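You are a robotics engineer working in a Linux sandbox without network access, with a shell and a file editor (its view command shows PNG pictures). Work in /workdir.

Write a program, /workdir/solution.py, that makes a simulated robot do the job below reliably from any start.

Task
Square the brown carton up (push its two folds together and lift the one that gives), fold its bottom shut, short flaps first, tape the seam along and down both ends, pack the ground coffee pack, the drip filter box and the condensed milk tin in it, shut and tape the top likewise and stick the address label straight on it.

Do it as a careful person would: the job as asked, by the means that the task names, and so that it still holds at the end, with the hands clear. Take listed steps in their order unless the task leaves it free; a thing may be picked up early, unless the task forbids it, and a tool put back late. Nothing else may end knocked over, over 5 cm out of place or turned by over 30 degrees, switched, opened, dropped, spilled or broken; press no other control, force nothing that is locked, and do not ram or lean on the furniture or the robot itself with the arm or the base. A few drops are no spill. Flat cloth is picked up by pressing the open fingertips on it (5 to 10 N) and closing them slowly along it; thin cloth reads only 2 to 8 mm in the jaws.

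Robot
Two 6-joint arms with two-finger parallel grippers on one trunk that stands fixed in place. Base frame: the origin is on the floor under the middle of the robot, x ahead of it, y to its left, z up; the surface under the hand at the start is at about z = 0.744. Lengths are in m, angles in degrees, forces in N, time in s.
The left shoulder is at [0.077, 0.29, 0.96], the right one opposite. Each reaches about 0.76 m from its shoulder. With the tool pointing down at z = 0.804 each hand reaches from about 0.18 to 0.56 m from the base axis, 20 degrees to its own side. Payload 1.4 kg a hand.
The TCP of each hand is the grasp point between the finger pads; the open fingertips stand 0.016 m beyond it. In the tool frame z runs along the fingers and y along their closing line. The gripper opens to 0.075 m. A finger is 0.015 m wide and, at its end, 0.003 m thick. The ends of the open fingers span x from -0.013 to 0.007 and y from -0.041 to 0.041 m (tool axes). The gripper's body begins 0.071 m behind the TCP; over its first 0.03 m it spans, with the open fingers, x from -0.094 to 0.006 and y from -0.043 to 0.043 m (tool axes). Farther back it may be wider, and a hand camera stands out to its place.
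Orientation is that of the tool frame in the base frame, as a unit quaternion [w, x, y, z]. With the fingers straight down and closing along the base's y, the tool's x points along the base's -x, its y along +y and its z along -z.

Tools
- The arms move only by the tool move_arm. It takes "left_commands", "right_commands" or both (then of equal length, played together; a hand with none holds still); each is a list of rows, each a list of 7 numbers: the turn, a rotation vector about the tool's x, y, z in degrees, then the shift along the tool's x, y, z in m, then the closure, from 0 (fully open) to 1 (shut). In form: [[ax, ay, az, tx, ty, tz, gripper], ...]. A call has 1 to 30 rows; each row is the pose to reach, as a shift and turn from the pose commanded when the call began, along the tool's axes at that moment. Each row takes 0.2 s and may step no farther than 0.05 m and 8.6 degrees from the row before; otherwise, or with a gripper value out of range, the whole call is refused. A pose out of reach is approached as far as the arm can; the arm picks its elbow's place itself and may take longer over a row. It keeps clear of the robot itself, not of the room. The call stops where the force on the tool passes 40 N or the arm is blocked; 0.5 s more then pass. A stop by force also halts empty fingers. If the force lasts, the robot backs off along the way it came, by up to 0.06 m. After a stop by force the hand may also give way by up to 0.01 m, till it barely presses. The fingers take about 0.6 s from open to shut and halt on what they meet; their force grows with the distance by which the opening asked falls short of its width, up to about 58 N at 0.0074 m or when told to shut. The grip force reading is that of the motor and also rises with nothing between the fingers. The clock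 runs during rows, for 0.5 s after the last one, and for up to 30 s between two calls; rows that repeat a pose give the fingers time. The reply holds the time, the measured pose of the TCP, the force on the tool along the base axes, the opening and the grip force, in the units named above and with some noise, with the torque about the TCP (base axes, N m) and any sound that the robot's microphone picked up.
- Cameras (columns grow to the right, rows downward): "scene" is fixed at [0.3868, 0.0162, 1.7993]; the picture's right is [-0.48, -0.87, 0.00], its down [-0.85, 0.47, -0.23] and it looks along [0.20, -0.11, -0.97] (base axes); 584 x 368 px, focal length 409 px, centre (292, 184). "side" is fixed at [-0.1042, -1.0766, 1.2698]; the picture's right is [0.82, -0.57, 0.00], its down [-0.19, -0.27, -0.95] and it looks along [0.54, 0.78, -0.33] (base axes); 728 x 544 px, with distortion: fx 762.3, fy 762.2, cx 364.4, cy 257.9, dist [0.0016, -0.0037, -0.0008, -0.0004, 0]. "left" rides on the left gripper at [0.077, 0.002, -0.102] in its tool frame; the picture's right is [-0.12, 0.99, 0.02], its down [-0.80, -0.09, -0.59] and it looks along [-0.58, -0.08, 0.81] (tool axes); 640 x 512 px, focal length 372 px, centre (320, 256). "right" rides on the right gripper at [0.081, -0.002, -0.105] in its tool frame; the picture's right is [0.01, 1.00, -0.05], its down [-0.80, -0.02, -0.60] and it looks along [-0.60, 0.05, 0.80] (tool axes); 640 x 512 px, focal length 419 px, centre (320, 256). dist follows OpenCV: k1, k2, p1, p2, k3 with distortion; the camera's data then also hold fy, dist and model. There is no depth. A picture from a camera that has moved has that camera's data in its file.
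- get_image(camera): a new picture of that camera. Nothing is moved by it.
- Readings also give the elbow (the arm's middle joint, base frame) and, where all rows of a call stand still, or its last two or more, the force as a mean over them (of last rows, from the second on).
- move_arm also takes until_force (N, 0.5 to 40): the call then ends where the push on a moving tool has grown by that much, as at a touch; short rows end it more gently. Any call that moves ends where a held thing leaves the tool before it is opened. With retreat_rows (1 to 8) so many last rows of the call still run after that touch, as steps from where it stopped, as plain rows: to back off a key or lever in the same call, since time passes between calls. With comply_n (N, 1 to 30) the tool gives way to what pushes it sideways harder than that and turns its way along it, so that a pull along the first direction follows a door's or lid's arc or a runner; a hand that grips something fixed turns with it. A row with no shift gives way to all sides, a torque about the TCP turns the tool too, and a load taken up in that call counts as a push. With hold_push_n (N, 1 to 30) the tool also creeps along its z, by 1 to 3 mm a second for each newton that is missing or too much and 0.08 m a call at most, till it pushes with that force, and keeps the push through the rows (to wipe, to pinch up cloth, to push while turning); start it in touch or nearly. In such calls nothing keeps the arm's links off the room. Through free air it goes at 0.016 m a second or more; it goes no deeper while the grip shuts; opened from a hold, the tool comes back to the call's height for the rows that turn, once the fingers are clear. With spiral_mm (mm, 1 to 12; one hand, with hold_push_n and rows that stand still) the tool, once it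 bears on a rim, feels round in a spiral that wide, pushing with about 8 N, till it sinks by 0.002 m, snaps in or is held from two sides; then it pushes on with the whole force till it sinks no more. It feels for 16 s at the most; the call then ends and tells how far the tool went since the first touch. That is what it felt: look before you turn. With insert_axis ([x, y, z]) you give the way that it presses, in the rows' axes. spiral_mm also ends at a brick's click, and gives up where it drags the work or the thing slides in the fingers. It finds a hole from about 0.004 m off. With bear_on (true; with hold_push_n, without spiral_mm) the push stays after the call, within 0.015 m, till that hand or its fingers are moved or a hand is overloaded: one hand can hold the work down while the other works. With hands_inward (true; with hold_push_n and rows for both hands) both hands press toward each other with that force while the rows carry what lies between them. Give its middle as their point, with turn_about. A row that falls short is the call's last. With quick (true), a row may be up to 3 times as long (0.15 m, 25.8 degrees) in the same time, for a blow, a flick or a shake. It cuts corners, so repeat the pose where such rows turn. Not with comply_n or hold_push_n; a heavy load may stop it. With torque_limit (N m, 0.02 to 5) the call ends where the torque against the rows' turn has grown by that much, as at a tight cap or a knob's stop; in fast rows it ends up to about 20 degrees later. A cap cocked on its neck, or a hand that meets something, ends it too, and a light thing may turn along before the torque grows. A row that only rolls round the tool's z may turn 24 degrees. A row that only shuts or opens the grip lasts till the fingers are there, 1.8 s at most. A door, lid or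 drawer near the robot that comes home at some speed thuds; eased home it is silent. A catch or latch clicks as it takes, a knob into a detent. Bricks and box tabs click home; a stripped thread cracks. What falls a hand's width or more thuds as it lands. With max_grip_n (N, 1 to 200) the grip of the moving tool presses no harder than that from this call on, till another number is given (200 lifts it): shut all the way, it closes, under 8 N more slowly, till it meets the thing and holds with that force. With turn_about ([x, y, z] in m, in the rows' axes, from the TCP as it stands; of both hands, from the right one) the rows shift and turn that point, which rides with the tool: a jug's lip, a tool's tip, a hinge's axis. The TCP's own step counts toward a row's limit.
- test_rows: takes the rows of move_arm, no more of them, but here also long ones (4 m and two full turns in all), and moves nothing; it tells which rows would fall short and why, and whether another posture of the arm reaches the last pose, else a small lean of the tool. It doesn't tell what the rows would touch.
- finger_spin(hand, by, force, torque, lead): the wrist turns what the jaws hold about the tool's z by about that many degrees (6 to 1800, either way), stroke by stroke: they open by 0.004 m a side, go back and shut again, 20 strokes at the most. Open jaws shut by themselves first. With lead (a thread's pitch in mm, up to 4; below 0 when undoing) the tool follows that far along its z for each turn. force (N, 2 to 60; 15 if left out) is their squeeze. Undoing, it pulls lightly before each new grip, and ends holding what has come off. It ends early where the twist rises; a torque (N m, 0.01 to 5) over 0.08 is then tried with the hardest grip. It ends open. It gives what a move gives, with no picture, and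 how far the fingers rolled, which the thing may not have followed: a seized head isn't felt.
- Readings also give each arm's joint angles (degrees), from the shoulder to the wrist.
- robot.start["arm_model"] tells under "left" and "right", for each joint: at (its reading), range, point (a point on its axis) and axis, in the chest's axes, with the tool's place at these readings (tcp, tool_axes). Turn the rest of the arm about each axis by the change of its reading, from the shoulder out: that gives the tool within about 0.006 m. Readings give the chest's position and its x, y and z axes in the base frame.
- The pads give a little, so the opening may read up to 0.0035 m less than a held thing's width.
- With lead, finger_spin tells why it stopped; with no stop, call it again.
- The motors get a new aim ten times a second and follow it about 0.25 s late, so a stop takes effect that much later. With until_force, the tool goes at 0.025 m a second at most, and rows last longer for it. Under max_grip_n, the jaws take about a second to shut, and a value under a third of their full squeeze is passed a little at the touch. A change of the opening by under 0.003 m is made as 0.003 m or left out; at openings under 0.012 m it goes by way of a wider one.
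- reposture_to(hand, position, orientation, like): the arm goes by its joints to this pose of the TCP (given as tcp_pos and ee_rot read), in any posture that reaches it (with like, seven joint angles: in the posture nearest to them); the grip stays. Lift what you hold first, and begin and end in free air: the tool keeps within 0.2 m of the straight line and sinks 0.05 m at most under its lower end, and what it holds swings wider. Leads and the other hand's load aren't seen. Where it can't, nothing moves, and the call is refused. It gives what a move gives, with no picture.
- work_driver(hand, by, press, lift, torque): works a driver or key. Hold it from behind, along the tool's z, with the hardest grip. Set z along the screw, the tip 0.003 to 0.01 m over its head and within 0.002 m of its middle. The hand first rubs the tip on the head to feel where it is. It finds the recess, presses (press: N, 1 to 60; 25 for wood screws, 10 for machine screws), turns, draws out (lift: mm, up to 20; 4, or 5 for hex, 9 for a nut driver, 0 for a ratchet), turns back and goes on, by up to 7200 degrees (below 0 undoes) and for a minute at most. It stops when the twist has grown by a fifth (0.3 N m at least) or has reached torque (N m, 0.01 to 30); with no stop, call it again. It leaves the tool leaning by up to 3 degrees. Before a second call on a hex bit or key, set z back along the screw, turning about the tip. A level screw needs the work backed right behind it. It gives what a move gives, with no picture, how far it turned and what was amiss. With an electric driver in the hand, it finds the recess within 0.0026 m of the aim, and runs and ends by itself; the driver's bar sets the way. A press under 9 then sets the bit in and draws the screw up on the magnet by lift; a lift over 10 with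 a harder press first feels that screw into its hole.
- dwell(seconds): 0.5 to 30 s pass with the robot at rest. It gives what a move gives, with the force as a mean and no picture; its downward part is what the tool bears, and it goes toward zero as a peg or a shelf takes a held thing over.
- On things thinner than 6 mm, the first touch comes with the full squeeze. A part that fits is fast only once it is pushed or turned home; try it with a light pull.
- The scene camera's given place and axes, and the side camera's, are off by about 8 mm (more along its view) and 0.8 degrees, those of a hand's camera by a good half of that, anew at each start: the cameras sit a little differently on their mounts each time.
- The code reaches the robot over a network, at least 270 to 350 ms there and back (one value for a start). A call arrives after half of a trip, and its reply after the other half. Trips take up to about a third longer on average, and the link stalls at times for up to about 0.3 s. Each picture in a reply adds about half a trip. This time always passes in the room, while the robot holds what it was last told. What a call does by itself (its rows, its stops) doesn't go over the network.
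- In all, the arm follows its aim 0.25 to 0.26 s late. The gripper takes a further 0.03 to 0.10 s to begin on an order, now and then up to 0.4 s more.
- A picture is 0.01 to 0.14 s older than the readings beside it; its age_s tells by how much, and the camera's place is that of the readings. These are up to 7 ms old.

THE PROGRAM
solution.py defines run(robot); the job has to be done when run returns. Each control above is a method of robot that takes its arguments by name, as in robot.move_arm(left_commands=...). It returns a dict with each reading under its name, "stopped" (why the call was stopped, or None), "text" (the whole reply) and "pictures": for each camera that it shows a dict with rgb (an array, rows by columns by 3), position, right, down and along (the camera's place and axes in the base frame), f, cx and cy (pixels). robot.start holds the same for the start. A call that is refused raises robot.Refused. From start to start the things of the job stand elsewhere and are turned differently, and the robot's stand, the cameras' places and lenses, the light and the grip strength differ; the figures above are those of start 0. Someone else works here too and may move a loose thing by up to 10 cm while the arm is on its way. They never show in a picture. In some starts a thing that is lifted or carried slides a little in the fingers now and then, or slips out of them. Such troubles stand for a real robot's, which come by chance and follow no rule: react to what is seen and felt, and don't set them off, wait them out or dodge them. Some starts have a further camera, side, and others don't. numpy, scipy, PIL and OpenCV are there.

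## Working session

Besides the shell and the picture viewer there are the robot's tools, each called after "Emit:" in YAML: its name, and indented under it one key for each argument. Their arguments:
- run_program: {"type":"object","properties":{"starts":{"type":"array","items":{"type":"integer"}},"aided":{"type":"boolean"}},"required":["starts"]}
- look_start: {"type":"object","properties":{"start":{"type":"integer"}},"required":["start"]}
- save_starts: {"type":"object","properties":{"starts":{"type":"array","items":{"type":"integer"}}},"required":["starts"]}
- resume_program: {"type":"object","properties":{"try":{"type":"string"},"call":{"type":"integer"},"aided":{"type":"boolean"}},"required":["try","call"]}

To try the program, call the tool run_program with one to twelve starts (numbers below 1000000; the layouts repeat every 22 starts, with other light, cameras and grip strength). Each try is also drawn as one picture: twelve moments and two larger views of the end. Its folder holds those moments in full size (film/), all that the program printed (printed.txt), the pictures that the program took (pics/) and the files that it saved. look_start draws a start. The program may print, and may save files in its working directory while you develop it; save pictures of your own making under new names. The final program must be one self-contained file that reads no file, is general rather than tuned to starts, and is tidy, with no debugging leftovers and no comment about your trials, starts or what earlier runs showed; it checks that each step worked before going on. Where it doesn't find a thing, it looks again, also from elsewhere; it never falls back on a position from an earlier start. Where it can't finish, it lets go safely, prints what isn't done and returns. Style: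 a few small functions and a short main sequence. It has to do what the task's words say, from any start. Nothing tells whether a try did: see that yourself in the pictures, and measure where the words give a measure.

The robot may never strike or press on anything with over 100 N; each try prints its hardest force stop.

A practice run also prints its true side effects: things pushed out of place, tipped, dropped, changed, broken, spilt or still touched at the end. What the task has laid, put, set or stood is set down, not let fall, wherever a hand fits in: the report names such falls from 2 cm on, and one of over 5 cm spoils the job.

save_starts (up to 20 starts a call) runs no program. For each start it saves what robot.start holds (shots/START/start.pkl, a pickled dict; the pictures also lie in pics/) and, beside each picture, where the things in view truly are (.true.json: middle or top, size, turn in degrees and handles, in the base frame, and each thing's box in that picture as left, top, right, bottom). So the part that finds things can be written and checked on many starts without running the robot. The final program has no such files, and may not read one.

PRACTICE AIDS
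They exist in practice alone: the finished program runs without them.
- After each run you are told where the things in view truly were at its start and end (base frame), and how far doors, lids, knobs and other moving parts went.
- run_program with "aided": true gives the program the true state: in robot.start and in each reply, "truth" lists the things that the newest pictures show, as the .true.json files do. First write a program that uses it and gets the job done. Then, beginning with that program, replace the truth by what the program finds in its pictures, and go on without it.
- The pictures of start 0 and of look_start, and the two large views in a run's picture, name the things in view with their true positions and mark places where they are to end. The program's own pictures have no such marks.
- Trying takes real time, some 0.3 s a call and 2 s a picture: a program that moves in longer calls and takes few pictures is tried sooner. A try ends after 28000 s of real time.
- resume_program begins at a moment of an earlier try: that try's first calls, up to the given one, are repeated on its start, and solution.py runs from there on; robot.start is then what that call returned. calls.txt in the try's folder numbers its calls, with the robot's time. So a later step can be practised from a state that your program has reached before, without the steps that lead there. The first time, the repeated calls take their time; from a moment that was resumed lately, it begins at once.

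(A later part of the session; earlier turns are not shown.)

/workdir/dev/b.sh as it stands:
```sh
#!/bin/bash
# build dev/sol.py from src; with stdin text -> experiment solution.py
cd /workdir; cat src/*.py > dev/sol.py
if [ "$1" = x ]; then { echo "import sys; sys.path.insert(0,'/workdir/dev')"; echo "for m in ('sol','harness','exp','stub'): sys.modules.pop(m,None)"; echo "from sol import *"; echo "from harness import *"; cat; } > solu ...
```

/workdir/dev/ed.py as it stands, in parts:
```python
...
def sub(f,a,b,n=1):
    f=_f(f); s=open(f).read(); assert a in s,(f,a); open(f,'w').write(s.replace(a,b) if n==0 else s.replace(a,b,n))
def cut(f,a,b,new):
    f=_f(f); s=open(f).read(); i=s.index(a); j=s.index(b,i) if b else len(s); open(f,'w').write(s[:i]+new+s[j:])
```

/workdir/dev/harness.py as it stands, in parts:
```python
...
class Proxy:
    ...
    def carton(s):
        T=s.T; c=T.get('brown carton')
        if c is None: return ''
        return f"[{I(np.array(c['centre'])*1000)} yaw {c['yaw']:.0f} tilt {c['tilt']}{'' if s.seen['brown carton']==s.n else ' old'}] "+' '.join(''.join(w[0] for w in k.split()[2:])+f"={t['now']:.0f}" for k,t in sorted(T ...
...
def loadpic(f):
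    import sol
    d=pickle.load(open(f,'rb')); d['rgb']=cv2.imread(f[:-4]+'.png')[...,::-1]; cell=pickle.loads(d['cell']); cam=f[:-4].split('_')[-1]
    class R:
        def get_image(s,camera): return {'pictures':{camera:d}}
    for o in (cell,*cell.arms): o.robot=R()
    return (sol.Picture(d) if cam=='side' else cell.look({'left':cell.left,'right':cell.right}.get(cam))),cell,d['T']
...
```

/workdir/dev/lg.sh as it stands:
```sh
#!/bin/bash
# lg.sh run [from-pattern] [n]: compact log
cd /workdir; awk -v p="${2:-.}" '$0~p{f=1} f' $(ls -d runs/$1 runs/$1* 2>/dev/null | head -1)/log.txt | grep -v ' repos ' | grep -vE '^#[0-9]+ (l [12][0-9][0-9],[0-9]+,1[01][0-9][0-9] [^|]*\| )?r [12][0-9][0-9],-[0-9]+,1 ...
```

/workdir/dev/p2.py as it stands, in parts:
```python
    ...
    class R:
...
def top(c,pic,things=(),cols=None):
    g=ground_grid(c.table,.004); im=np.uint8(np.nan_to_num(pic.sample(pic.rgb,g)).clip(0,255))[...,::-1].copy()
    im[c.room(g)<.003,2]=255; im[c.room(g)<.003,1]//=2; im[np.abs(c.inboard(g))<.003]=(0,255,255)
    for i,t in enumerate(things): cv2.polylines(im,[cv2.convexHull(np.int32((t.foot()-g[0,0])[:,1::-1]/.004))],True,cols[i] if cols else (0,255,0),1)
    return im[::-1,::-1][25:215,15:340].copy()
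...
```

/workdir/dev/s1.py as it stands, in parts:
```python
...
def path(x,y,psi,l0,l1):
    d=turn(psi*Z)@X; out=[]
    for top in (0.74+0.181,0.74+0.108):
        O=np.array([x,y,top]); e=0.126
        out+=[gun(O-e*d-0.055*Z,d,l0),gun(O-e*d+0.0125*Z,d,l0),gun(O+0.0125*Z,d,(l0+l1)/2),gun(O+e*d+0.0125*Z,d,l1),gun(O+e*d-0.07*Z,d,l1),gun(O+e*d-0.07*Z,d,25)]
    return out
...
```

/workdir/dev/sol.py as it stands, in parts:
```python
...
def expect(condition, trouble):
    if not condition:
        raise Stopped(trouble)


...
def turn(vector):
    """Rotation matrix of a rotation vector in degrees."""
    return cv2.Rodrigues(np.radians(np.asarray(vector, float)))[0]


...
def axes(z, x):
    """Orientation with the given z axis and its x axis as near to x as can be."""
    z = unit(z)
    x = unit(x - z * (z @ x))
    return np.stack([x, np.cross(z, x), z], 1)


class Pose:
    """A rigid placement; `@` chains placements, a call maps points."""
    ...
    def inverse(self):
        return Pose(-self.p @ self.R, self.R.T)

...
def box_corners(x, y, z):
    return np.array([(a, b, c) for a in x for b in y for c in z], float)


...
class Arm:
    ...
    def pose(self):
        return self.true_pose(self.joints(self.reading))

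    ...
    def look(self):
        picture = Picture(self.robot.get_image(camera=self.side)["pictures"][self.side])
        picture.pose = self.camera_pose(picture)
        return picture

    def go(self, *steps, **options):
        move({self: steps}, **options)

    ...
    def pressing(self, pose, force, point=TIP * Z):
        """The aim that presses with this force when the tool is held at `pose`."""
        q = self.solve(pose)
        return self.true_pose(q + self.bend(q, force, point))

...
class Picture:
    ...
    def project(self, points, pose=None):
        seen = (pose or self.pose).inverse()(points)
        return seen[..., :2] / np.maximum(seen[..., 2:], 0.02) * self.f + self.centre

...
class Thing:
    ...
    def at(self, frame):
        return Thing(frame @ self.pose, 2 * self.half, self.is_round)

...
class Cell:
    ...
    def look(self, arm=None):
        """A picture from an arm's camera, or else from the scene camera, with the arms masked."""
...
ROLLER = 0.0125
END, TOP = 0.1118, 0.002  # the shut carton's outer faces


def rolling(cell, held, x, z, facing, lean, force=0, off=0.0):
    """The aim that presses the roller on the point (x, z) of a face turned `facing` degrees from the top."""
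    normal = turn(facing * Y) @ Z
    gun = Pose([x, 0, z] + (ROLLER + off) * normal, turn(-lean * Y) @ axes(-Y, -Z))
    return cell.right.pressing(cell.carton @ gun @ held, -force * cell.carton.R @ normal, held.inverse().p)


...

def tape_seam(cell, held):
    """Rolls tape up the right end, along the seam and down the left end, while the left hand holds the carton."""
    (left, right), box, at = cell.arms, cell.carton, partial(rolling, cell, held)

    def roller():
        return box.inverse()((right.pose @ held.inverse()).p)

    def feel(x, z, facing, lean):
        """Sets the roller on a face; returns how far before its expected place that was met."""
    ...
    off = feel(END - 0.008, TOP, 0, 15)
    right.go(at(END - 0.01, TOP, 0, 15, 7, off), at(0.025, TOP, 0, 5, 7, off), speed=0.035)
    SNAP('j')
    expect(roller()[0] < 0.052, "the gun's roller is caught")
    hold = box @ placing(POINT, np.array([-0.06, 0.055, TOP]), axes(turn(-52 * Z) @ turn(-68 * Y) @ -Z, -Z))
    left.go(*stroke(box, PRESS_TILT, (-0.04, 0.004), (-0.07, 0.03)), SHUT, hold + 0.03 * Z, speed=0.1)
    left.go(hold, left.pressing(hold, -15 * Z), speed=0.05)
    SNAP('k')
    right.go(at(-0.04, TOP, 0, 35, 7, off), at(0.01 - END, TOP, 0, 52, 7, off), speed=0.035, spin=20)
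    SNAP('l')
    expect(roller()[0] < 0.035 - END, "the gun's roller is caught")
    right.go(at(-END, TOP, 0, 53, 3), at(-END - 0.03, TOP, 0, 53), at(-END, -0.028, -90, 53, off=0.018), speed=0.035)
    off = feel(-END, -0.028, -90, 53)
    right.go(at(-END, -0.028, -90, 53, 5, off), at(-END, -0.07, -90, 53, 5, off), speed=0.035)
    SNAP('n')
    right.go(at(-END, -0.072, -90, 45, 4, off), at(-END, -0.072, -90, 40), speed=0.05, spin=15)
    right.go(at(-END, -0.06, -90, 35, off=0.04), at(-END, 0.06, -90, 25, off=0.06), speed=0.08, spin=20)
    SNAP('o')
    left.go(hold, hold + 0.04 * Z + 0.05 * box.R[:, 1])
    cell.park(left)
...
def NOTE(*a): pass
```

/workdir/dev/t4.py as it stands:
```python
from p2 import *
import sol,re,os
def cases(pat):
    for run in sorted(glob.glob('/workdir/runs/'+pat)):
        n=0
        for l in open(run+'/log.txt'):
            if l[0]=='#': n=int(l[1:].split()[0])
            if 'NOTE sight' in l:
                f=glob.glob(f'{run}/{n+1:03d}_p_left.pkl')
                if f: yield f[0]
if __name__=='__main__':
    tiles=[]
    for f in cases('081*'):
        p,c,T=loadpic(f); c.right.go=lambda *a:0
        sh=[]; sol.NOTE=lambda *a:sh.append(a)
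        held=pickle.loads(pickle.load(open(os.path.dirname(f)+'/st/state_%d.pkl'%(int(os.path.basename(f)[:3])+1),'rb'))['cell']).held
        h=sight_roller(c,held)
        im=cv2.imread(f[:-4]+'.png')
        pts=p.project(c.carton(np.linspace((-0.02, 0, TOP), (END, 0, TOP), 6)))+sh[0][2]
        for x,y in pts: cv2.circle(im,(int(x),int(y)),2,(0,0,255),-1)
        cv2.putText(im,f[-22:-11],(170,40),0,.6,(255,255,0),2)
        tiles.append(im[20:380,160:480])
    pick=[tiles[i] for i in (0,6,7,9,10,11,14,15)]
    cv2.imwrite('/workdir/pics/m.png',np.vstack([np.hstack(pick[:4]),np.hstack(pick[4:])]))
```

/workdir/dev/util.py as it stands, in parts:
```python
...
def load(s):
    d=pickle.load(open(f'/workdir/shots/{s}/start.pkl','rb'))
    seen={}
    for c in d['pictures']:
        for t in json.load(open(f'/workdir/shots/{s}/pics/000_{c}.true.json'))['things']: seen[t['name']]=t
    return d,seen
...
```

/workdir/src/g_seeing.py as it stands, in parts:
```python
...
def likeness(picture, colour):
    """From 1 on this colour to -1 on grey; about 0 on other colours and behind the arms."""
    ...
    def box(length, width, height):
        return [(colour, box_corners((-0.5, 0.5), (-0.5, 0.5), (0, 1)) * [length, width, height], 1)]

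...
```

View /workdir/pics/m.png

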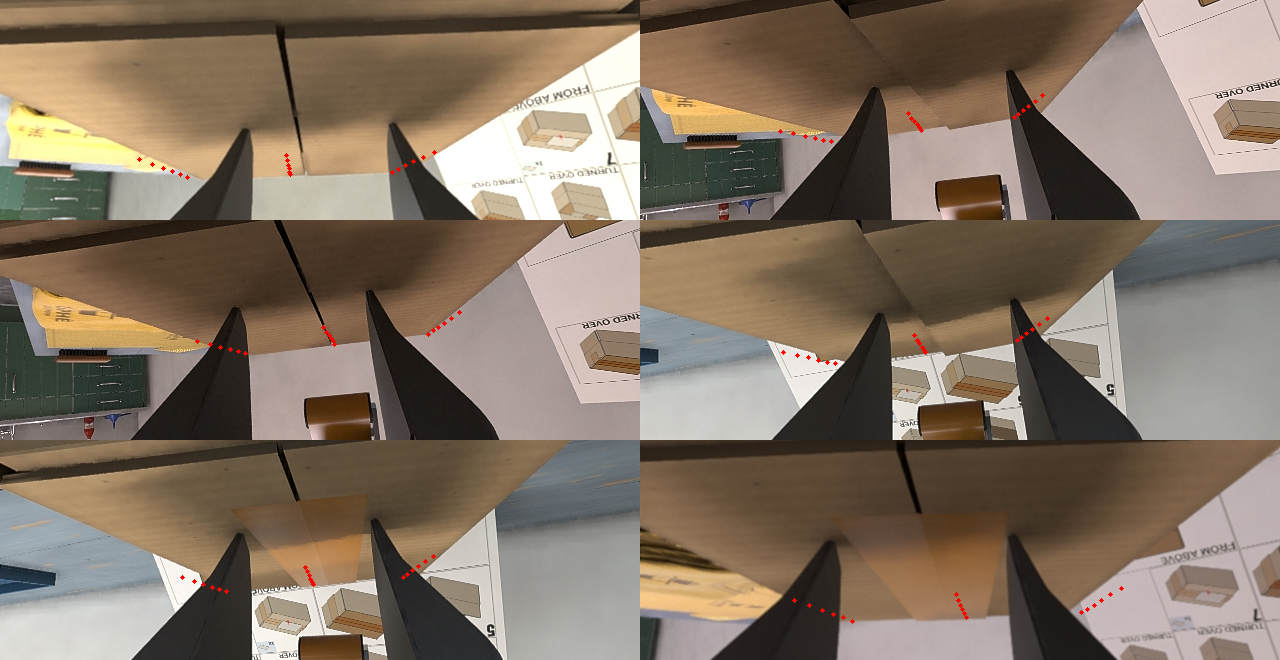

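```bash
cd /workdir/dev; grep -n "def likeness" -A14 ../src/g_seeing.py; cat > t5.py <<'E'
from t4 import *
import time
tiles=[]
SHIFTS=np.mgrid[-60:61,-40:41].reshape(2,-1,1)
def shifted(picture,image,points): return ndimage.map_coordinates(image,picture.project(points).T[::-1,None]+SHIFTS,order=1).mean(1)
def fit(picture,box,lim):
    card,across=likeness(picture,"card"),np.linspace(-0.022,0.022,12)
    step=(np.gradient(picture.shades[...,2],axis=1)/lim).clip(-1,1)*cv2.erode(np.uint8(picture.hidden==0),np.ones((9,9)))
    near=np.r_[0.002,0.005,0.008]
    line=np.max([np.abs(shifted(picture,step,box(np.linspace((-0.1,skew,TOP),(0.08,0,TOP),40)))) for skew in np.arange(-0.008,0.0085,0.001)],0)
    s=2*line+sum(shifted(picture,-side*card,box(box_corners((END,),across,TOP+side*near))) for side in (-1,1))
    k=s.argmax(); far=np.abs(SHIFTS[1,:,0]-SHIFTS[1,k,0])>6
    return SHIFTS[::-1,k,0],round(float(line[k]),2),round(float(s[k]-s[far].max()),2)
for f in cases(sys.argv[1]):
    p,c,T=loadpic(f); t=time.time()
    a=fit(p,c.carton,.03); t=time.time()-t; b=fit(p,c.carton,.06)
    print(f[-22:-11],*a,*b,round(t,1))
    im=cv2.imread(f[:-4]+'.png')
    for x,y in p.project(c.carton(np.linspace((0.06,0,TOP),(END,0,TOP),2)))+a[0]: cv2.circle(im,(int(x),int(y)),2,(0,0,255),-1)
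    tiles.append(im[170:330,200:440])
tiles+=[0*tiles[0]]*(-len(tiles)%5)
cv2.imwrite('/workdir/pics/m.png',np.vstack([np.hstack(tiles[i:i+5]) for i in range(0,len(tiles),5)]))
E
python3 t5.py '081*'
```

```text
17:def likeness(picture, colour):
18-    """From 1 on this colour to -1 on grey; about 0 on other colours and behind the arms."""
19-    if colour == "tin":
20-        return np.maximum(likeness(picture, "blue"), likeness(picture, "metal"))
21-    low, high = np.float32(COLOURS[colour])
22-    like = (np.minimum(picture.shades - low, high - picture.shades) / SOFTNESS).min(2)
23-    like = np.clip(like, np.where(picture.shades[..., 0] > 0.35, -0.25, -1), 1)
24-    if colour == "card":
25-        like = np.maximum(like, 1.5 * ndimage.binary_fill_holes(ndimage.binary_closing(like > 0, iterations=3)) - 1)
26-    return cv2.morphologyEx(np.float32(like), cv2.MORPH_CLOSE, np.ones((3, 3))) * (1 - picture.hidden)
27-
28-
29-def running_sum(image):
30-    return np.pad(image, 1).cumsum(1)
31-
start46/238 [-14 -25] 1.0 0.1 [-14 -25] 1.0 0.49 0.2
start46/545 [-10 -23] 1.0 0.76 [-10 -23] 1.0 1.15 0.2
start50/233 [-21 -25] 1.0 0.84 [-21 -25] 0.99 1.0 0.2
start50/564 [-15 -26] 0.99 0.02 [-15 -26] 0.97 0.33 0.2
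start52/279 [-11 -17] 1.0 1.07 [-11 -17] 1.0 1.14 0.2
start52/579 [ -7 -21] 0.97 0.94 [ -7 -21] 0.94 0.96 0.2
start54/240 [-15 -17] 0.42 0.42 [-15 -17] 0.25 0.21 0.2
start54/302 [ -5 -20] 1.0 0.91 [ -5 -20] 1.0 1.1 0.2
start54/597 [ -7 -17] 0.98 0.98 [ -7 -17] 0.96 1.09 0.2
start56/307 [ -8 -18] 1.0 1.04 [ -8 -18] 1.0 1.13 0.2
start56/623 [ -9 -18] 0.56 0.2 [-5 40] 0.76 0.02 0.2
start56/686 [  0 -25] 0.66 0.06 [-32 -22] 0.38 0.27 0.2
start56/752 [ -4 -23] 0.67 0.33 [-35 -21] 0.31 0.05 0.2
start56/817 [ -3 -22] 0.69 0.39 [-35 -20] 0.3 0.03 0.2
start58/267 [-19 -26] 1.0 0.67 [-18 -25] 0.99 1.32 0.2
start58/330 [-40 -36] 0.51 0.11 [ -2 -39] 0.27 0.03 0.2
start58/625 [ -9 -33] 1.0 0.79 [ -9 -33] 1.0 0.9 0.2
start62/239 [ -9 -19] 0.99 1.34 [ -9 -19] 0.97 1.44 0.2
start62/538 [ -5 -22] 0.98 0.01 [-12 -22] 0.92 0.07 0.2
```

View /workdir/pics/m.png

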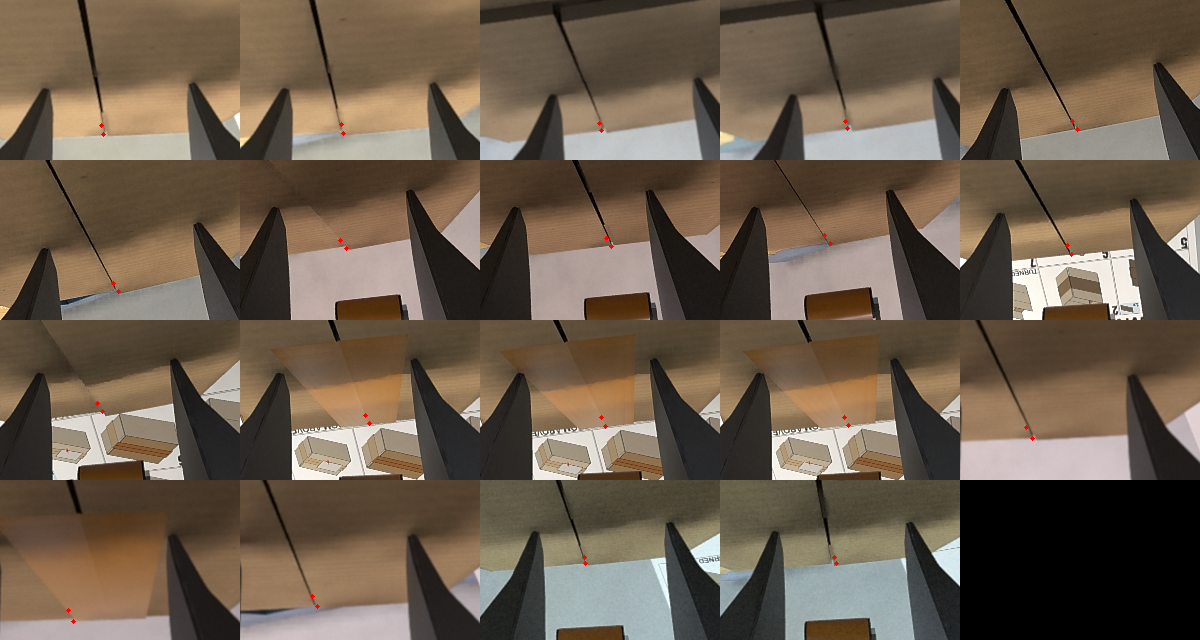

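```bash
cd /workdir/dev; cat ed.py; python3 - <<'E'
from ed import *
cut('k','def rolling(','def tape_seam(','''SHIFTS = np.mgrid[-40:41, -60:61].reshape(2, -1).T


def rolling(cell, held, x, z, facing, lean, force=0, off=0.0, aside=0.0):
    """The aim that presses the roller on the point (x, z) of a face turned `facing` degrees from the top."""
    normal = turn(facing * Y) @ Z
    gun = Pose([x, aside, z] + (ROLLER + off) * normal, turn(-lean * Y) @ axes(-Y, -Z))
    return cell.right.pressing(cell.carton @ gun @ held, -force * cell.carton.R @ normal, held.inverse().p)


def shifted(picture, image, points):
    """The image's mean where it should show these points, for each of the SHIFTS in pixels."""
    return ndimage.map_coordinates(image, (picture.project(points) + SHIFTS[:, None]).T[::-1], order=1).mean(0)


def sight_roller(cell, held):
    """The gun droops in the jaws; returns the hand's pose on it as the left camera shows the roller over the seam."""
    cell.right.go(rolling(cell, held, END, TOP, 0, 15, off=0.035))
    picture, box, gun = cell.look(cell.left), cell.carton, cell.right.pose @ held.inverse()
    card, tape = (partial(shifted, picture, likeness(picture, colour)) for colour in ("card", "tape"))
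    steps = (np.gradient(picture.shades[..., 2], axis=1) / 0.03).clip(-1, 1) * (1 - cv2.dilate(picture.hidden, np.ones((9, 9))))
    line = np.max([np.abs(shifted(picture, steps, box(np.linspace((-0.1, skew, TOP), (0.08, 0, TOP), 40))))
                   for skew in np.linspace(-0.008, 0.008, 17)], 0)
    across, near = np.linspace(-0.022, 0.022, 12), np.r_[0.002, 0.005, 0.008]
    seam = (card(box(box_corners((END,), across, TOP - near))) - card(box(box_corners((END,), across, TOP + near)))
            + 2 * line - (((SHIFTS + (10, 20)) / (40, 80)) ** 2).sum(1))
    roller = (tape(gun(box_corners((-0.02, -0.01, 0, 0.005, 0.01), (0,), across))) - tape(gun(box_corners((0.015, 0.02), (0,), across)))
              - tape(gun(box_corners((-0.01, 0, 0.01), (0,), np.r_[-0.023 - near, 0.023 + near]))))
    expect(roller.max() > 1.5, "the gun has slid in the fingers")
    pixels = SHIFTS[roller.argmax()] - SHIFTS[seam.argmax()]
    along, _, aside = gun.R.T @ picture.pose.R[:, :2] @ pixels * picture.pose.inverse()(gun.p)[2] / picture.f
    NOTE("sight", along, aside, SHIFTS[seam.argmax()], SHIFTS[roller.argmax()], float(roller.max()))
    return Pose(held.p - along * X, turn(np.degrees(aside / -held.p[0]) * Y) @ held.R)


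''')
sub('k','''outer faces


SHIFTS''','''outer faces
SHIFTS''')
sub('k','at(-0.04, TOP, 0, 35, 7, off), at(0.01 - END, TOP, 0, 52, 7, off)','at(-0.04, TOP, 0, 35, 7, off, 0.006), at(0.01 - END, TOP, 0, 52, 7, off, 0.009)')
sub('k','right.go(at(-END, TOP, 0, 53, 3), at','right.go(at(-END, TOP, 0, 53, 3, aside=0.005), at')
E
./b.sh; cat > t6.py <<'E'
from t4 import *
for f in cases(sys.argv[1]):
    p,c,T=loadpic(f); c.right.go=lambda *a:0
    sol.NOTE=lambda *a:print(f[-22:-11],*[round(x,3) if isinstance(x,float) else x for x in a[1:]])
    held=pickle.loads(pickle.load(open(os.path.dirname(f)+'/st/state_%d.pkl'%(int(os.path.basename(f)[:3])+1),'rb'))['cell']).held
    sight_roller(c,held)
E
python3 t6.py '081*'; cat ../src/i_erect.py
```

```text
import glob
def _f(f): return glob.glob('/workdir/src/'+f[0]+'_*.py')[0]
def sub(f,a,b,n=1):
    f=_f(f); s=open(f).read(); assert a in s,(f,a); open(f,'w').write(s.replace(a,b) if n==0 else s.replace(a,b,n))
def cut(f,a,b,new):
    f=_f(f); s=open(f).read(); i=s.index(a); j=s.index(b,i) if b else len(s); open(f,'w').write(s[:i]+new+s[j:])
start46/238 -0.001 -0.0 [-14 -24] [-14 -22] 2.484
start46/545 -0.001 -0.001 [-10 -23] [ -8 -21] 2.405
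start50/233 -0.001 0.002 [-17 -25] [-20 -24] 2.541
start50/564 -0.001 -0.001 [-15 -26] [-13 -24] 2.39
start52/279 -0.001 -0.001 [-11 -17] [-10 -16] 2.601
start52/579 0.001 -0.001 [ -7 -21] [ -6 -23] 2.456
start54/240 -0.0 -0.025 [-15 -17] [ 15 -22] 2.215
start54/302 0.001 -0.003 [ -5 -20] [ -2 -22] 2.196
start54/597 0.0 0.001 [ -7 -17] [ -8 -17] 2.203
start56/307 0.001 -0.0 [ -8 -18] [ -8 -19] 2.27
start56/623 -0.001 0.013 [ -9 -18] [-25 -16] 2.273
start56/686 -0.002 0.017 [  0 -25] [-21 -23] 2.276
start56/752 -0.002 0.021 [ -4 -23] [-30 -21] 1.861
start56/817 -0.001 0.021 [ -3 -22] [-28 -21] 2.085
start58/267 0.0 -0.001 [-16 -26] [-15 -26] 2.583
start58/330 0.001 -0.003 [ -2 -38] [  2 -40] 2.417
start58/625 0.001 -0.002 [-12 -32] [ -9 -33] 2.543
start62/239 0.0 0.002 [ -9 -19] [-11 -19] 2.366
start62/538 -0.0 -0.001 [-12 -21] [-11 -21] 2.313
# ---------------------------------------------------------------- erecting and turning the carton
# The erected carton's frame lies in the middle of the opening that is worked on: x to the right along the seam.

POINT = np.array([-0.003, 0, TIP])
LYING = Pose((0, -0.0505, 0.077), turn(90 * X))  # the carton on a long wall, mouth to the robot
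# Where both arms reach best for each step: x, y and yaw.
STATIONS = {"fold bottom": (0.44, -0.19, -72), "tape bottom": (0.43, -0.21, -49), "tip": (0.44, -0.15, -88),
            "pack": (0.41, -0.27, -62), "fold top": (0.45, -0.27, -72), "tape top": (0.43, -0.25, -52)}
SQUEEZE = 10  # N, between the hands
SQUARING_HANDS = Thing(Pose((0.075, 0.02, 0.04)), (0.56, 0.12, 0.08))
FOOTPRINT = Thing(Pose(0.09 * Z), (0.224, 0.154, 0.18))


def plan_stations(cell):
    """The carton's foot for each step, drawn back a little where the feeder or the leaflet stands near."""
    for name, (x, y, yaw) in STATIONS.items():
        for back in np.arange(0, 0.041, 0.005):
            cell.stations[name] = level(x, y, cell.table, yaw) - back * cell.edge.R[:, 0]
            foot = FOOTPRINT.at(cell.stations[name]).foot()
            if clearance(foot, [cell.things["feeder"], *cell.fixtures]) > (0.055 if name == "tip" else 0.025):
                break
    return [FOOTPRINT.at(cell.stations[name]) for name in STATIONS] + [FOOTPRINT.at(cell.stations["tip"] + 0.04 * X)]


def prop(flat):
    """The left fingertips on the table against the fold that stays down."""
    return flat @ placing(POINT, np.array([-0.123, 0, 0.002]), axes(0.5 * X - Z, -Y))


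def lever(flat, angle, out=0.0):
    """The right fingertips on the fold that lifts, with its wall raised by an angle."""
    return flat @ placing(POINT, [0.114 + out, 0, 0.0037] + turn(-angle * Y) @ X * 0.15, axes(-0.5 * X - Z, -Y))


def raising(cell, lying, goal, depth):
    """The left hand's poses as it comes to the lying carton's upper flap and stands it up, and their reach."""
    def way(slant, along):
        for share, out, dip in [(0, 0.101, 35)] + [(share, 0.051, 18 * (1 - share)) for share in np.linspace(0, 1, 11)]:
            box = lying.toward(goal, share)
            box += (cell.table - box(box_corners((0,), (-0.077, 0.077), (-depth, FLAP)))[:, 2].min() + min(share, 0.2) / 10) * Z
            yield box @ HINGE["back"] @ Pose((along, 0, out), turn(dip * X) @ axes((-slant, 0, -1), X))

    return best_of([list(way(*hold)) for hold in ((0.78, 0.01), (1.15, 0.02), (1.5, 0.03), (0.5, 0.01))],
                   lambda poses: reach_merit(cell, cell.left, poses[0], *poses[1::2]))


def squaring_zones(cell, flat):
    """What the flat carton sweeps on its way to this pose, as it is squared there and as it is stood up."""
    lying, upright = Thing(Pose((-0.02, 0, 0.07)), (0.3, 0.254, 0.14)), cell.stations["fold bottom"]
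    return ([Thing(cell.carton.toward(flat, share) @ FLAT.pose, 1.8 * FLAT.half) for share in (0.33, 0.67)]
            + [FLAT.at(flat), SQUARING_HANDS.at(flat), lying.at(flat), FOOTPRINT.at(flat.toward(upright, 0.5))])


def plan_squaring(cell):
    """A pose for the flat carton that both hands reach and that has few things in its way."""
    feet, upright = {name: thing.foot() for name, thing in cell.things.items()}, cell.stations["fold bottom"] + LONG * Z
    outline = FLAT.foot()

    def handy(flat):
        return 1 - 5 * np.linalg.norm(flat.p[:2] - [0.41, -0.1]) - abs(heading(flat.R[:, 0]) + 88) / 80

    def room(flat):
        return min(handy(flat), cell.inboard(flat([[-0.14, 0, 0], [-0.11, -0.05, 0], [0.29, 0, 0]])).min() / 0.03,
                   clearance(flat(outline), cell.fixtures) / 0.015)

    def unhindered(flat):
        zones = squaring_zones(cell, flat)
        in_the_way = sum(clearance(feet[name], zones) < 0.008 for name in GOODS)
        return min(handy(flat) / (1 + in_the_way), *(clearance(feet[name], zones) / 0.02 for name in ("feeder", "gun")))

    return best_of(places((0.33, 0.5, 0.02), (-0.24, 0.03, 0.02), cell.table, (-120, -60, 8)), room,
                   lambda flat: reach_merit(cell, cell.left, prop(flat)),
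                   lambda flat: reach_merit(cell, cell.right, lever(flat, 0, 0.02), lever(flat, 90, -0.02), lever(flat, 135, -0.03)),
                   unhindered, lambda flat: raising(cell, flat @ Pose(-0.04 * X) @ LYING, upright, LONG)[1])


def fingering(arm, point):
    """A pose with the fingertips down on a point, the camera turned off the trunk where that is near."""
    off = point - arm.shoulder
    lean, spin = (np.interp(np.hypot(*off[:2]), (0.19, 0.3, 0.49), by) for by in ((-5, -5, 24), (-75, 0, 0)))
    leant = arm.eased(Pose(point, turn(heading(off) * Z) @ turn((18 * arm.sign, -lean, 0)) @ DOWN @ turn(spin * Z)))
    return placing(POINT, point, leant.R)


def drag_flat(cell, goal):
    """Slides the flat carton under the fingertips of both hands; tells whether it lies at the goal."""
    locate_carton(cell, flat_shape)
    start = cell.carton
    if start.is_near(goal, 0.016, 5):
        return True
    spots = {cell.left: np.array([-0.08, 0.025, 0.011])}
    spots[cell.right], _ = best_of(np.linspace((0.18, 0, 0.014), (0.14, 0.04, 0.014), 3),
                                   lambda spot: min(reach_merit(cell, cell.right, fingering(cell.right, start(spot + 0.06 * Z))), 0.7))

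    def touch(arm, flat, lift=0.0, press=0, pull=0):
        way = goal(spots[arm]) - start(spots[arm])
        return arm.pressing(fingering(arm, flat(spots[arm] + lift * Z)), pull * way / max(np.linalg.norm(way), 0.03) - press * Z)

    fly({arm: [touch(arm, start, 0.14), SHUT, touch(arm, start, 0.03)] for arm in cell.arms})
    expect_unmoved(cell, flat_shape)
    move({arm: [touch(arm, start), touch(arm, start, 0, 8)] for arm in cell.arms}, speed=0.04)
    move({arm: [touch(arm, start.toward(goal, share), 0, 8, 4) for share in np.linspace(0, 1, 6)] for arm in cell.arms},
         speed=0.06, spin=20)
    cell.carton = start.toward(goal, 0.85)
    move({arm: [touch(arm, goal, 0.02), touch(arm, goal, 0.15)] for arm in cell.arms})
    return False


def square_up(cell, heights):
    """Pushes the folds together and lifts the one that gives; tells whether the carton lies open."""
    (left, right), flat = cell.arms, cell.carton
    if find_carton(cell, carton_shape(LONG), flat @ Pose(-0.025 * X) @ LYING):
        return True
    locate_carton(cell, flat_shape)
    flat, along = cell.carton, cell.carton.R[:, 0]
    stop, beside = prop(flat), lever(flat, 0, 0.014) - 0.002 * Z
    fly({left: [left.eased(stop + 0.13 * Z), SHUT, stop + 0.03 * Z], right: [right.eased(beside + 0.13 * Z), SHUT, beside + 0.03 * Z]})
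    expect_unmoved(cell, flat_shape)
    move({left: [stop, left.pressing(stop, -12 * Z)], right: [beside, right.pressing(beside, -5 * Z)]}, speed=0.03)
    stop, push = left.pose, lever(flat, 0, -0.02)
    push.p[2] = right.pose.p[2] + next(heights)
    right.go(push + 0.034 * along + 0.002 * Z, push + 0.03 * along, push, speed=0.02)
    move({left: [left.pressing(stop, 12 * along - 10 * Z)], right: [right.pressing(push, -20 * along)]}, speed=0.03)
    SNAP('q')
    if span(cell) > 0.345:
        raise_walls(cell, flat + ((right.pose(POINT) - flat.p) @ along - 0.258) * along, stop)
    else:
        move({left: [stop], right: [push + 0.03 * along + 0.01 * Z]}, speed=0.06)
    move({arm: [arm.eased(arm.aim + 0.12 * Z)] for arm in cell.arms if arm.aim.p[2] < 1})
    return False


def span(cell):
    return np.linalg.norm(cell.right.pose(POINT) - cell.left.pose(POINT))


def raise_walls(cell, flat, stop):
    """Lifts the fold and, if the carton opens, bends the walls so far that they spring back to square."""
    left, right = cell.arms

    def arc(*steps):
        move({left: [left.pressing(stop, force / 2 * flat.R[:, 0] - 10 * Z) for _, force in steps],
              right: [right.pressing(lever(flat, angle), force * unit(flat(-0.11 * X) - lever(flat, angle)(POINT)))
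                      for angle, force in steps]}, speed=0.05)

    arc((12, 24), (25, 18), (40, 7))
    NOTE("span", span(cell))
    if span(cell) > 0.365:
        arc((20, 7), (0, 7), (0, -4))
        return
    arc((55, 2), (70, 0), (85, 0))
    right.go(right.pressing(lever(flat, 88), -6 * Z), speed=0.03)
    left.go(stop, stop + 0.03 * Z - 0.005 * flat.R[:, 0], left.eased(stop + 0.2 * Z - 0.07 * flat.R[:, 0]))
    cell.park(left)
    right.go(*[right.pressing(lever(flat, angle), -4 * Z) for angle in (95, 105, 115, 125, 135, *[143] * 8)], speed=0.05)
    SNAP('r')
    right.go(*[right.pressing(lever(flat, angle), -Z) for angle in (135, 125, 115, 105, 95, 90)],
             lever(flat, 90) + 0.04 * Z, speed=0.05)


def pinch(arm, pose, force):
    """Goes to a pose and shuts the fingers on a flap; if they miss it, they come out the way they went in."""
    start, closure = arm.aim, arm.grip
    arm.go(pose, speed=0.08)
    arm.jaws(SHUT, max_grip_n=force)
    if not 0.0008 < arm.gap < 0.012:
        arm.jaws(closure)
        arm.go(start, speed=0.1)
        raise Stopped("the fingers missed the flap")


def stand_up(cell, station, depth):
    """Stands the lying carton up at a station, mouth upward; tells whether it stands."""
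    left, goal, shape = cell.left, cell.stations[station] + depth * Z, carton_shape(depth)
    if locate_turned(cell, depth, cell.carton, goal) == 0:
        return True
    (before, first, *way), merit = raising(cell, cell.carton, goal, depth)
    NOTE("raising", merit)
    if merit < -0.5:
        shove(cell, cell.stations["tip"] @ Pose(-0.03 * Y), 0.05, 0.075, shape)
        return False
    cell.park(cell.right)
    left.fly(before + 0.06 * Z, OPEN, before)
    expect_unmoved(cell, shape)
    pinch(left, first, 40)
    left.go(*way, speed=0.1, spin=25)
    left.go(way[-1] - 0.02 * Z, speed=0.04)
    left.jaws(0.3)
    left.go(left.eased(left.aim @ Pose(-0.08 * Z)))
    return False


def clasp(cell, foot, *steps):
    """Both hands' poses at the carton's end walls for steps of (y, z, distance off the wall, force)."""
    return {arm: [arm.pressing(placing(POINT, foot((arm.sign * (0.1158 + off), y, z)), axes((0.2, 0.6 * arm.sign, -1), -X)),
                               -force * arm.sign * foot.R[:, 0]) for y, z, off, force in steps] for arm in cell.arms}


def slide(cell, goal, y, z, shape):
    """Takes the carton between the fingertips and slides its foot to a goal."""
    foot = level(*cell.carton.p[:2], cell.table, heading(cell.carton.R[:, 0]))
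    coming = clasp(cell, foot, (y, z + 0.09, 0.05, 0), (y, z, 0.03, 0))
    expect(all(arm.margin(beside) > -15 for arm, (_, beside) in coming.items()), "the carton is out of reach")
    fly({arm: [arm.eased(above), SHUT, beside] for arm, (above, beside) in coming.items()})
    expect_unmoved(cell, shape)
    move(clasp(cell, foot, (y, z, 0, 0), (y, z, 0, SQUEEZE)), speed=0.05)
    ways = [clasp(cell, foot.toward(goal, share), (y, z, 0, SQUEEZE)) for share in np.linspace(0, 1, 6)]
    move({arm: [way[arm][0] for way in ways] for arm in cell.arms}, speed=0.06)
    cell.carton = goal @ foot.inverse() @ cell.carton


def shove(cell, goal, y, z, shape):
    """Slides the carton, clasped at its own y and a height z, to a goal and lets go of it."""
    slide(cell, goal, y, z, shape)
    move(clasp(cell, goal, (y, z, 0, SQUEEZE), (y, z, 0, 0), (y, z + 0.005, 0.03, 0), (y, z + 0.11, 0.05, 0)), speed=0.09)


def tip_over(cell):
    """Lays the carton, which stands on its open flaps, down with its mouth to the robot; tells whether it lies."""
    foot, shape = cell.stations["tip"], carton_shape(SHORT)
    inverted = level(*cell.carton.p[:2], cell.table + FLAP, heading(cell.carton.R[:, 0])) @ Pose(R=turn(180 * X))
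    if locate_turned(cell, SHORT, inverted, foot @ Pose(0.024 * Y) @ LYING) < 180:
        return True
    slide(cell, foot, -0.045, 0.127, shape)
    SNAP('t')
    swing = (-0.03, 0.17), (-0.025, 0.186), (-0.02, 0.172), (0.015, 0.152), (0.04, 0.132), (0.055, 0.114)
    move(clasp(cell, foot, *[(y, z, 0, SQUEEZE) for y, z in swing]), speed=0.04)
    SNAP('u')
    move(clasp(cell, foot, (0.055, 0.114, 0, 0), (0.055, 0.12, 0.03, 0), (0, 0.22, 0.05, 0)), speed=0.09)
    return False
```

```bash
cd /workdir
W=230 dev/lg.sh 081_start57 'MARK cleared' 12; cat dev/b1.py; cat src/h_handling.py
```

```text
MARK cleared 142
  SEEN carton 288,-196 -117 0 q=0.97 err 2,0,-56/-1 [291,-195,737 yaw -116 tilt 0] lw=2
#147 l 341,-123,791 d=-4,2,0/1 F=0,0,2 g=0 | r 206,-362,819 d=1,2,24/1 F=-1,0,2 g=0 right OOR: row 20 (row 20: the arm would meet the robot's body; short by 0.024 m and 0.0 degrees)
  NOTE STOPPED drag_flat a pose was out of reach
#148 r 208,-361,819 d=2,0,1/1 F=2,-1,-1 g=75
#149 r 208,-380,981 d=4,-4,0/1 F=1,1,-1 g=75
#150 l 341,-127,790 d=1,-4,-1/2 F=-2,2,2 g=75
#151 l 346,-105,949 d=4,-4,-1/3 F=0,0,-2 g=75
#152 r 204,-377,982 d=0,-1,0/1 F=1,0,-1 g=75
#154 l 343,-101,949 d=0,0,-2/2 F=2,-3,-1 g=75
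#155 l 349,-77,1111 d=1,1,-1/2 F=-2,3,-2 g=75
  SEEN carton 288,-196 -117 0 q=0.97 err 2,0,-56/-1 [291,-195,737 yaw -116 tilt 0] lw=2
from p2 import *
for run,n in (('077_start56',192),('077_start56',211),('077_start57',147),('077_start57',199)):
    c=pickle.loads(pickle.load(open(f'/workdir/runs/{run}/st/state_{n}.pkl','rb'))['cell']); a=c.right
    print(run,I(a.reading.p*1000),I(a.pose.p*1000),I(a.joints(a.reading)),[round(1000*clearance(filled(s,7),[TRUNK])) for s in hand_solids(a.reading,a.gap)],I(1000*clearance(arm_beads(a,a.reading),[TRUNK],each=True)))
# ---------------------------------------------------------------- picking and placing

HOVER = Pose(-0.045 * Z)


def best_of(candidates, *merits):
    """The candidate whose lowest merit is highest, and that merit; cheap merits come first."""
    best, highest = None, -np.inf
    for lowest, candidate in sorted(((merits[0](entry), entry) for entry in candidates), key=lambda pair: -pair[0]):
        for merit in merits[1:]:
            if lowest > highest:
                lowest = min(lowest, merit(candidate))
        if lowest > highest:
            best, highest = candidate, lowest
    return best, highest


def places(xs, ys, z, yaws):
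    return [level(x, y, z, yaw) for x in np.arange(*xs) for y in np.arange(*ys) for yaw in range(*yaws)]


def reach_merit(cell, arm, *poses):
    """Above 0 where the arm can take these poses, clear of the trunk and the leaflet; 1 with room to spare."""
    reach = arm.margin(*poses) / 12 - 0.2
    if reach < 0:
        return reach
    return min(reach, clearance(np.concatenate([arm_beads(arm, pose) for pose in poses]), cell.fixtures) / 0.02 - 1.6, 1)


def grip_merit(cell, arm, pose, obstacles):
    """Above 0 where the open hand can come down to this pose; 1 where it has room and reach to spare."""
    reach = reach_merit(cell, arm, pose, pose @ HOVER)
    return reach if reach < 0 else min(reach, clearance(pose(HAND_POINTS), obstacles) / 0.015 - 0.2)


def pick(cell, arm, name, shape, pose, grip, force):
    """Takes hold of a thing after a last look from close by; returns the thing's pose."""
    arm.fly(arm.eased(pose @ grip + 0.2 * Z), OPEN, arm.eased(pose @ grip @ HOVER + 0.06 * Z))
    shift = arm.settle(pose @ grip @ HOVER)
    picture = cell.look(arm)
    depth = picture.pose.inverse()(pose.p)[2]
    picture.hidden |= picture.cover([thing.corners() for thing in cell.obstacles(name) if picture.pose.inverse()(thing.pose.p)[2] < depth])
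    seen, _, quality = match([picture], shape, [[pose]])
    CLOSE(pose, seen, quality)
    if quality < 0.3 or (seen @ grip).distance(pose @ grip)[0] > 0.02:
        missed, cell.missed, seen = cell.missed, pose, pose
        expect(missed.distance(pose)[0] < 0.01, f"the {name} has been moved")
    elif seen.distance(pose)[1] > 10:
        seen = pose + ((seen @ grip).p - (pose @ grip).p)
    arm.go(seen @ grip @ Pose(-0.04 * Z) + shift, seen @ grip + shift, speed=0.05)
    arm.jaws(SHUT, max_grip_n=force)
    expect(0.012 < arm.gap < 0.07, "the grip missed")
    arm.origin = arm.aim
    return seen


def let_go(arm):
    arm.origin, arm.load = None, Arm.load
    arm.jaws(OPEN)
    arm.go(arm.eased(arm.aim @ HOVER), arm.eased(arm.aim @ HOVER + 0.12 * Z))


def lift(arm, rise):
    arm.go(*[arm.eased(arm.aim + share * rise * Z) for share in (0.2, 0.6, 1)], speed=0.1)


def set_down(arm, pose, over):
    """Carries what the arm holds to a tool pose, passing that high over it."""
    lift(arm, max(pose.p[2] + over - arm.aim.p[2], 0))
    arm.fly(arm.eased(pose + over * Z), speed=0.13)
    arm.go(arm.eased(pose + 0.025 * Z), speed=0.1)
    arm.go(pose, speed=0.04)
    let_go(arm)


def retreat(cell):
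    """Has the idle hands put back what they hold and rise clear."""
    for arm in cell.idle[::-1] * 2:
        with suppress(Stopped):
            if arm.origin:
                set_down(arm, arm.origin, 0.21)
            elif arm.aim.p[2] < cell.table + 0.26:
                if arm is cell.left and cell.slant["front"] > 50:
                    lift(arm, 0.07)  # straight up, or the rising flaps would take the carton along
                let_go(arm)


def insist(step, cell, *args, tries=7):
    """Repeats a step till it tells that it is done, drawing back whenever it is stopped."""
    reason = "it did not work"
    for _ in range(tries):
        try:
            if done := step(cell, *args):
                return done
        except Stopped as stop:
            reason = stop
            NOTE("STOPPED", step.__name__, stop)
            retreat(cell)
            if any(arm.origin for arm in cell.idle):
                break
    raise Failed(reason)


def top_grips(thing, leans, offsets=(0,)):
    """Ways to hold a thing by its top, in its own frame, for each lean along and across the jaws."""
    spins = [spin for spin in range(0, 360, 30 if thing.is_round else 90)
             if thing.is_round or thing.half[1 - spin % 180 // 90] < max(0.033, thing.half[:2].min() + 0.002)]
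    return [Pose(turn(spin * Z) @ [off, 0, thing.half[2] - 0.007], turn(spin * Z) @ turn(across * X) @ turn(along * Y) @ DOWN)
            for off in offsets for spin in spins for along, across in leans]


def pick_goods(cell, arm, name, grip):
    thing = cell.things[name]
    parts = [(colour, corners - thing.half * Z, weight)
             for colour, corners, weight in goods_shape(GOODS[name].colour)(*2 * thing.half)]
    cell.park(cell.left if arm is cell.right else cell.right)
    pick(cell, arm, name, lambda: parts, thing.pose, grip, GOODS[name].grip)


def plan_shift(cell, name, wish):
    """An arm, its grip and a free place of high `wish` to which it can bring one of the goods."""
    thing, obstacles = cell.things[name], cell.obstacles(name)
    foot = thing.pose.inverse()(thing.foot())

    def merit(place):
        points = place(foot)
        room = min(cell.inboard(points).min() / 0.035 - 0.2, cell.room(points).min() / 0.03 - 1,
                   clearance(points, obstacles) / 0.02 - 0.5)
        return min(room, wish(place)) if room > 0 else room

    free = places((0.26, 0.7, 0.025), (-0.3, 0.3, 0.025), thing.pose.p[2], (0, 180, 20))
    free = sorted(((merit(place), place) for place in free), key=lambda pair: -pair[0])[:60]
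    free += [(merit, place @ level(0, 0, 0, 180)) for merit, place in free]
    leans = [(along, across) for along in (0, 12, -12, 24, -24, 36, -36) for across in (0, 8, -8, 16, -16)]
    best = (0, None, None, None)
    for arm in cell.arms:
        for grip in top_grips(thing, leans, (0, 0.025, -0.025) if thing.half.max() > 0.045 else (0,)):
            upright = grip.R[2, 2] ** 2 * (1 - 2 * abs(grip.R[2, 1])) * (1 - 15 * np.hypot(*grip.p[:2]))
            first = grip_merit(cell, arm, thing.pose @ grip, obstacles)
            for merit, place in free:
                if min(first, merit) * upright > best[0]:
                    merit = min(first, merit, grip_merit(cell, arm, place @ grip, obstacles)) * upright
                    best = max(best, (merit, arm, grip, place), key=lambda entry: entry[0])
    return best[1:]


def shift_goods(cell, name, wish):
    """Tries to move one of the goods to a place of high `wish`; tells whether there was a way to."""
    arm, grip, place = plan_shift(cell, name, wish)
    if arm:
        pick_goods(cell, arm, name, grip)
        set_down(arm, place @ grip, 0.1)
    return bool(arm)


def gun_grip(way, lean=22):
    """The hand on the gun's handle, its camera toward the nose (1) or away from it (-1)."""
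    return Pose((-0.2 if lean > 15 else -0.208, 0.032, -0.004), axes(turn(-lean * Y) @ -Z, way * X))


GUN_GRIPS = [gun_grip(way, lean) for lean in (22, 10, 34, 0) for way in (1, -1)]


def carrying_grip(cell, gun, goal):
    """The grip that serves best at two poses of the gun, and its merit."""
    return best_of(GUN_GRIPS, lambda grip: min(grip_merit(cell, cell.right, pose @ grip, cell.obstacles("gun")) for pose in (gun, goal)))


def take_gun(cell, gun, grip):
    """Grips the gun with the right hand; returns the hand's pose in the gun's frame."""
    arm = cell.right
    held = pick(cell, arm, "gun", gun_shape, gun, grip, 200).inverse() @ arm.pose
    held.p[1] = grip.p[1]
    arm.load = (5.6, held.inverse()([-0.1, 0.05, 0]))
    return held


def bring_gun(cell, station):
    """Lays the gun at one of its stations; returns its pose once it is seen to lie there."""
    gun, goal = find_gun(cell), cell.stations[station]
    if GUN.at(gun).pose.is_near(GUN.at(goal).pose, 0.022, 10):
        return gun
    set_down(cell.right, goal @ take_gun(cell, gun, carrying_grip(cell, gun, goal)[0]), 0.06)
    return None


def plan_gun_rest(cell, gun, zones):
    """A place out of the zones, if possible its own, at which the gun can be taken for taping."""
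    foot, middle = GUN.foot(), GUN.at(gun).pose
    foot = foot[(foot[:, 0] > -0.17) | (np.abs(foot[:, 1] - 0.032) < 0.02)]

    def room(place):
        points = place(foot)
        metres, degrees = middle.distance(GUN.at(place).pose)
        return min(cell.inboard(points).min() / 0.03, cell.room(points).min() / 0.03 - 0.3,
                   clearance(points, zones + cell.fixtures) / 0.04, 1 if place is gun else 0.8 - metres - degrees / 900)

    rests = places((0, 0.62, 0.025), (-0.8, -0.38, 0.025), gun.p[2], (-180, 180, 10))
    slack = max(0.7 - carrying_grip(cell, gun, gun)[1], 0)
    return best_of([gun] + [place @ GUN.pose.inverse() for place in rests], room,
                   lambda place: grip_merit(cell, cell.right, place @ GUN_GRIPS[0], cell.fixtures + zones),
                   lambda place: carrying_grip(cell, gun, place)[1] + slack)
```

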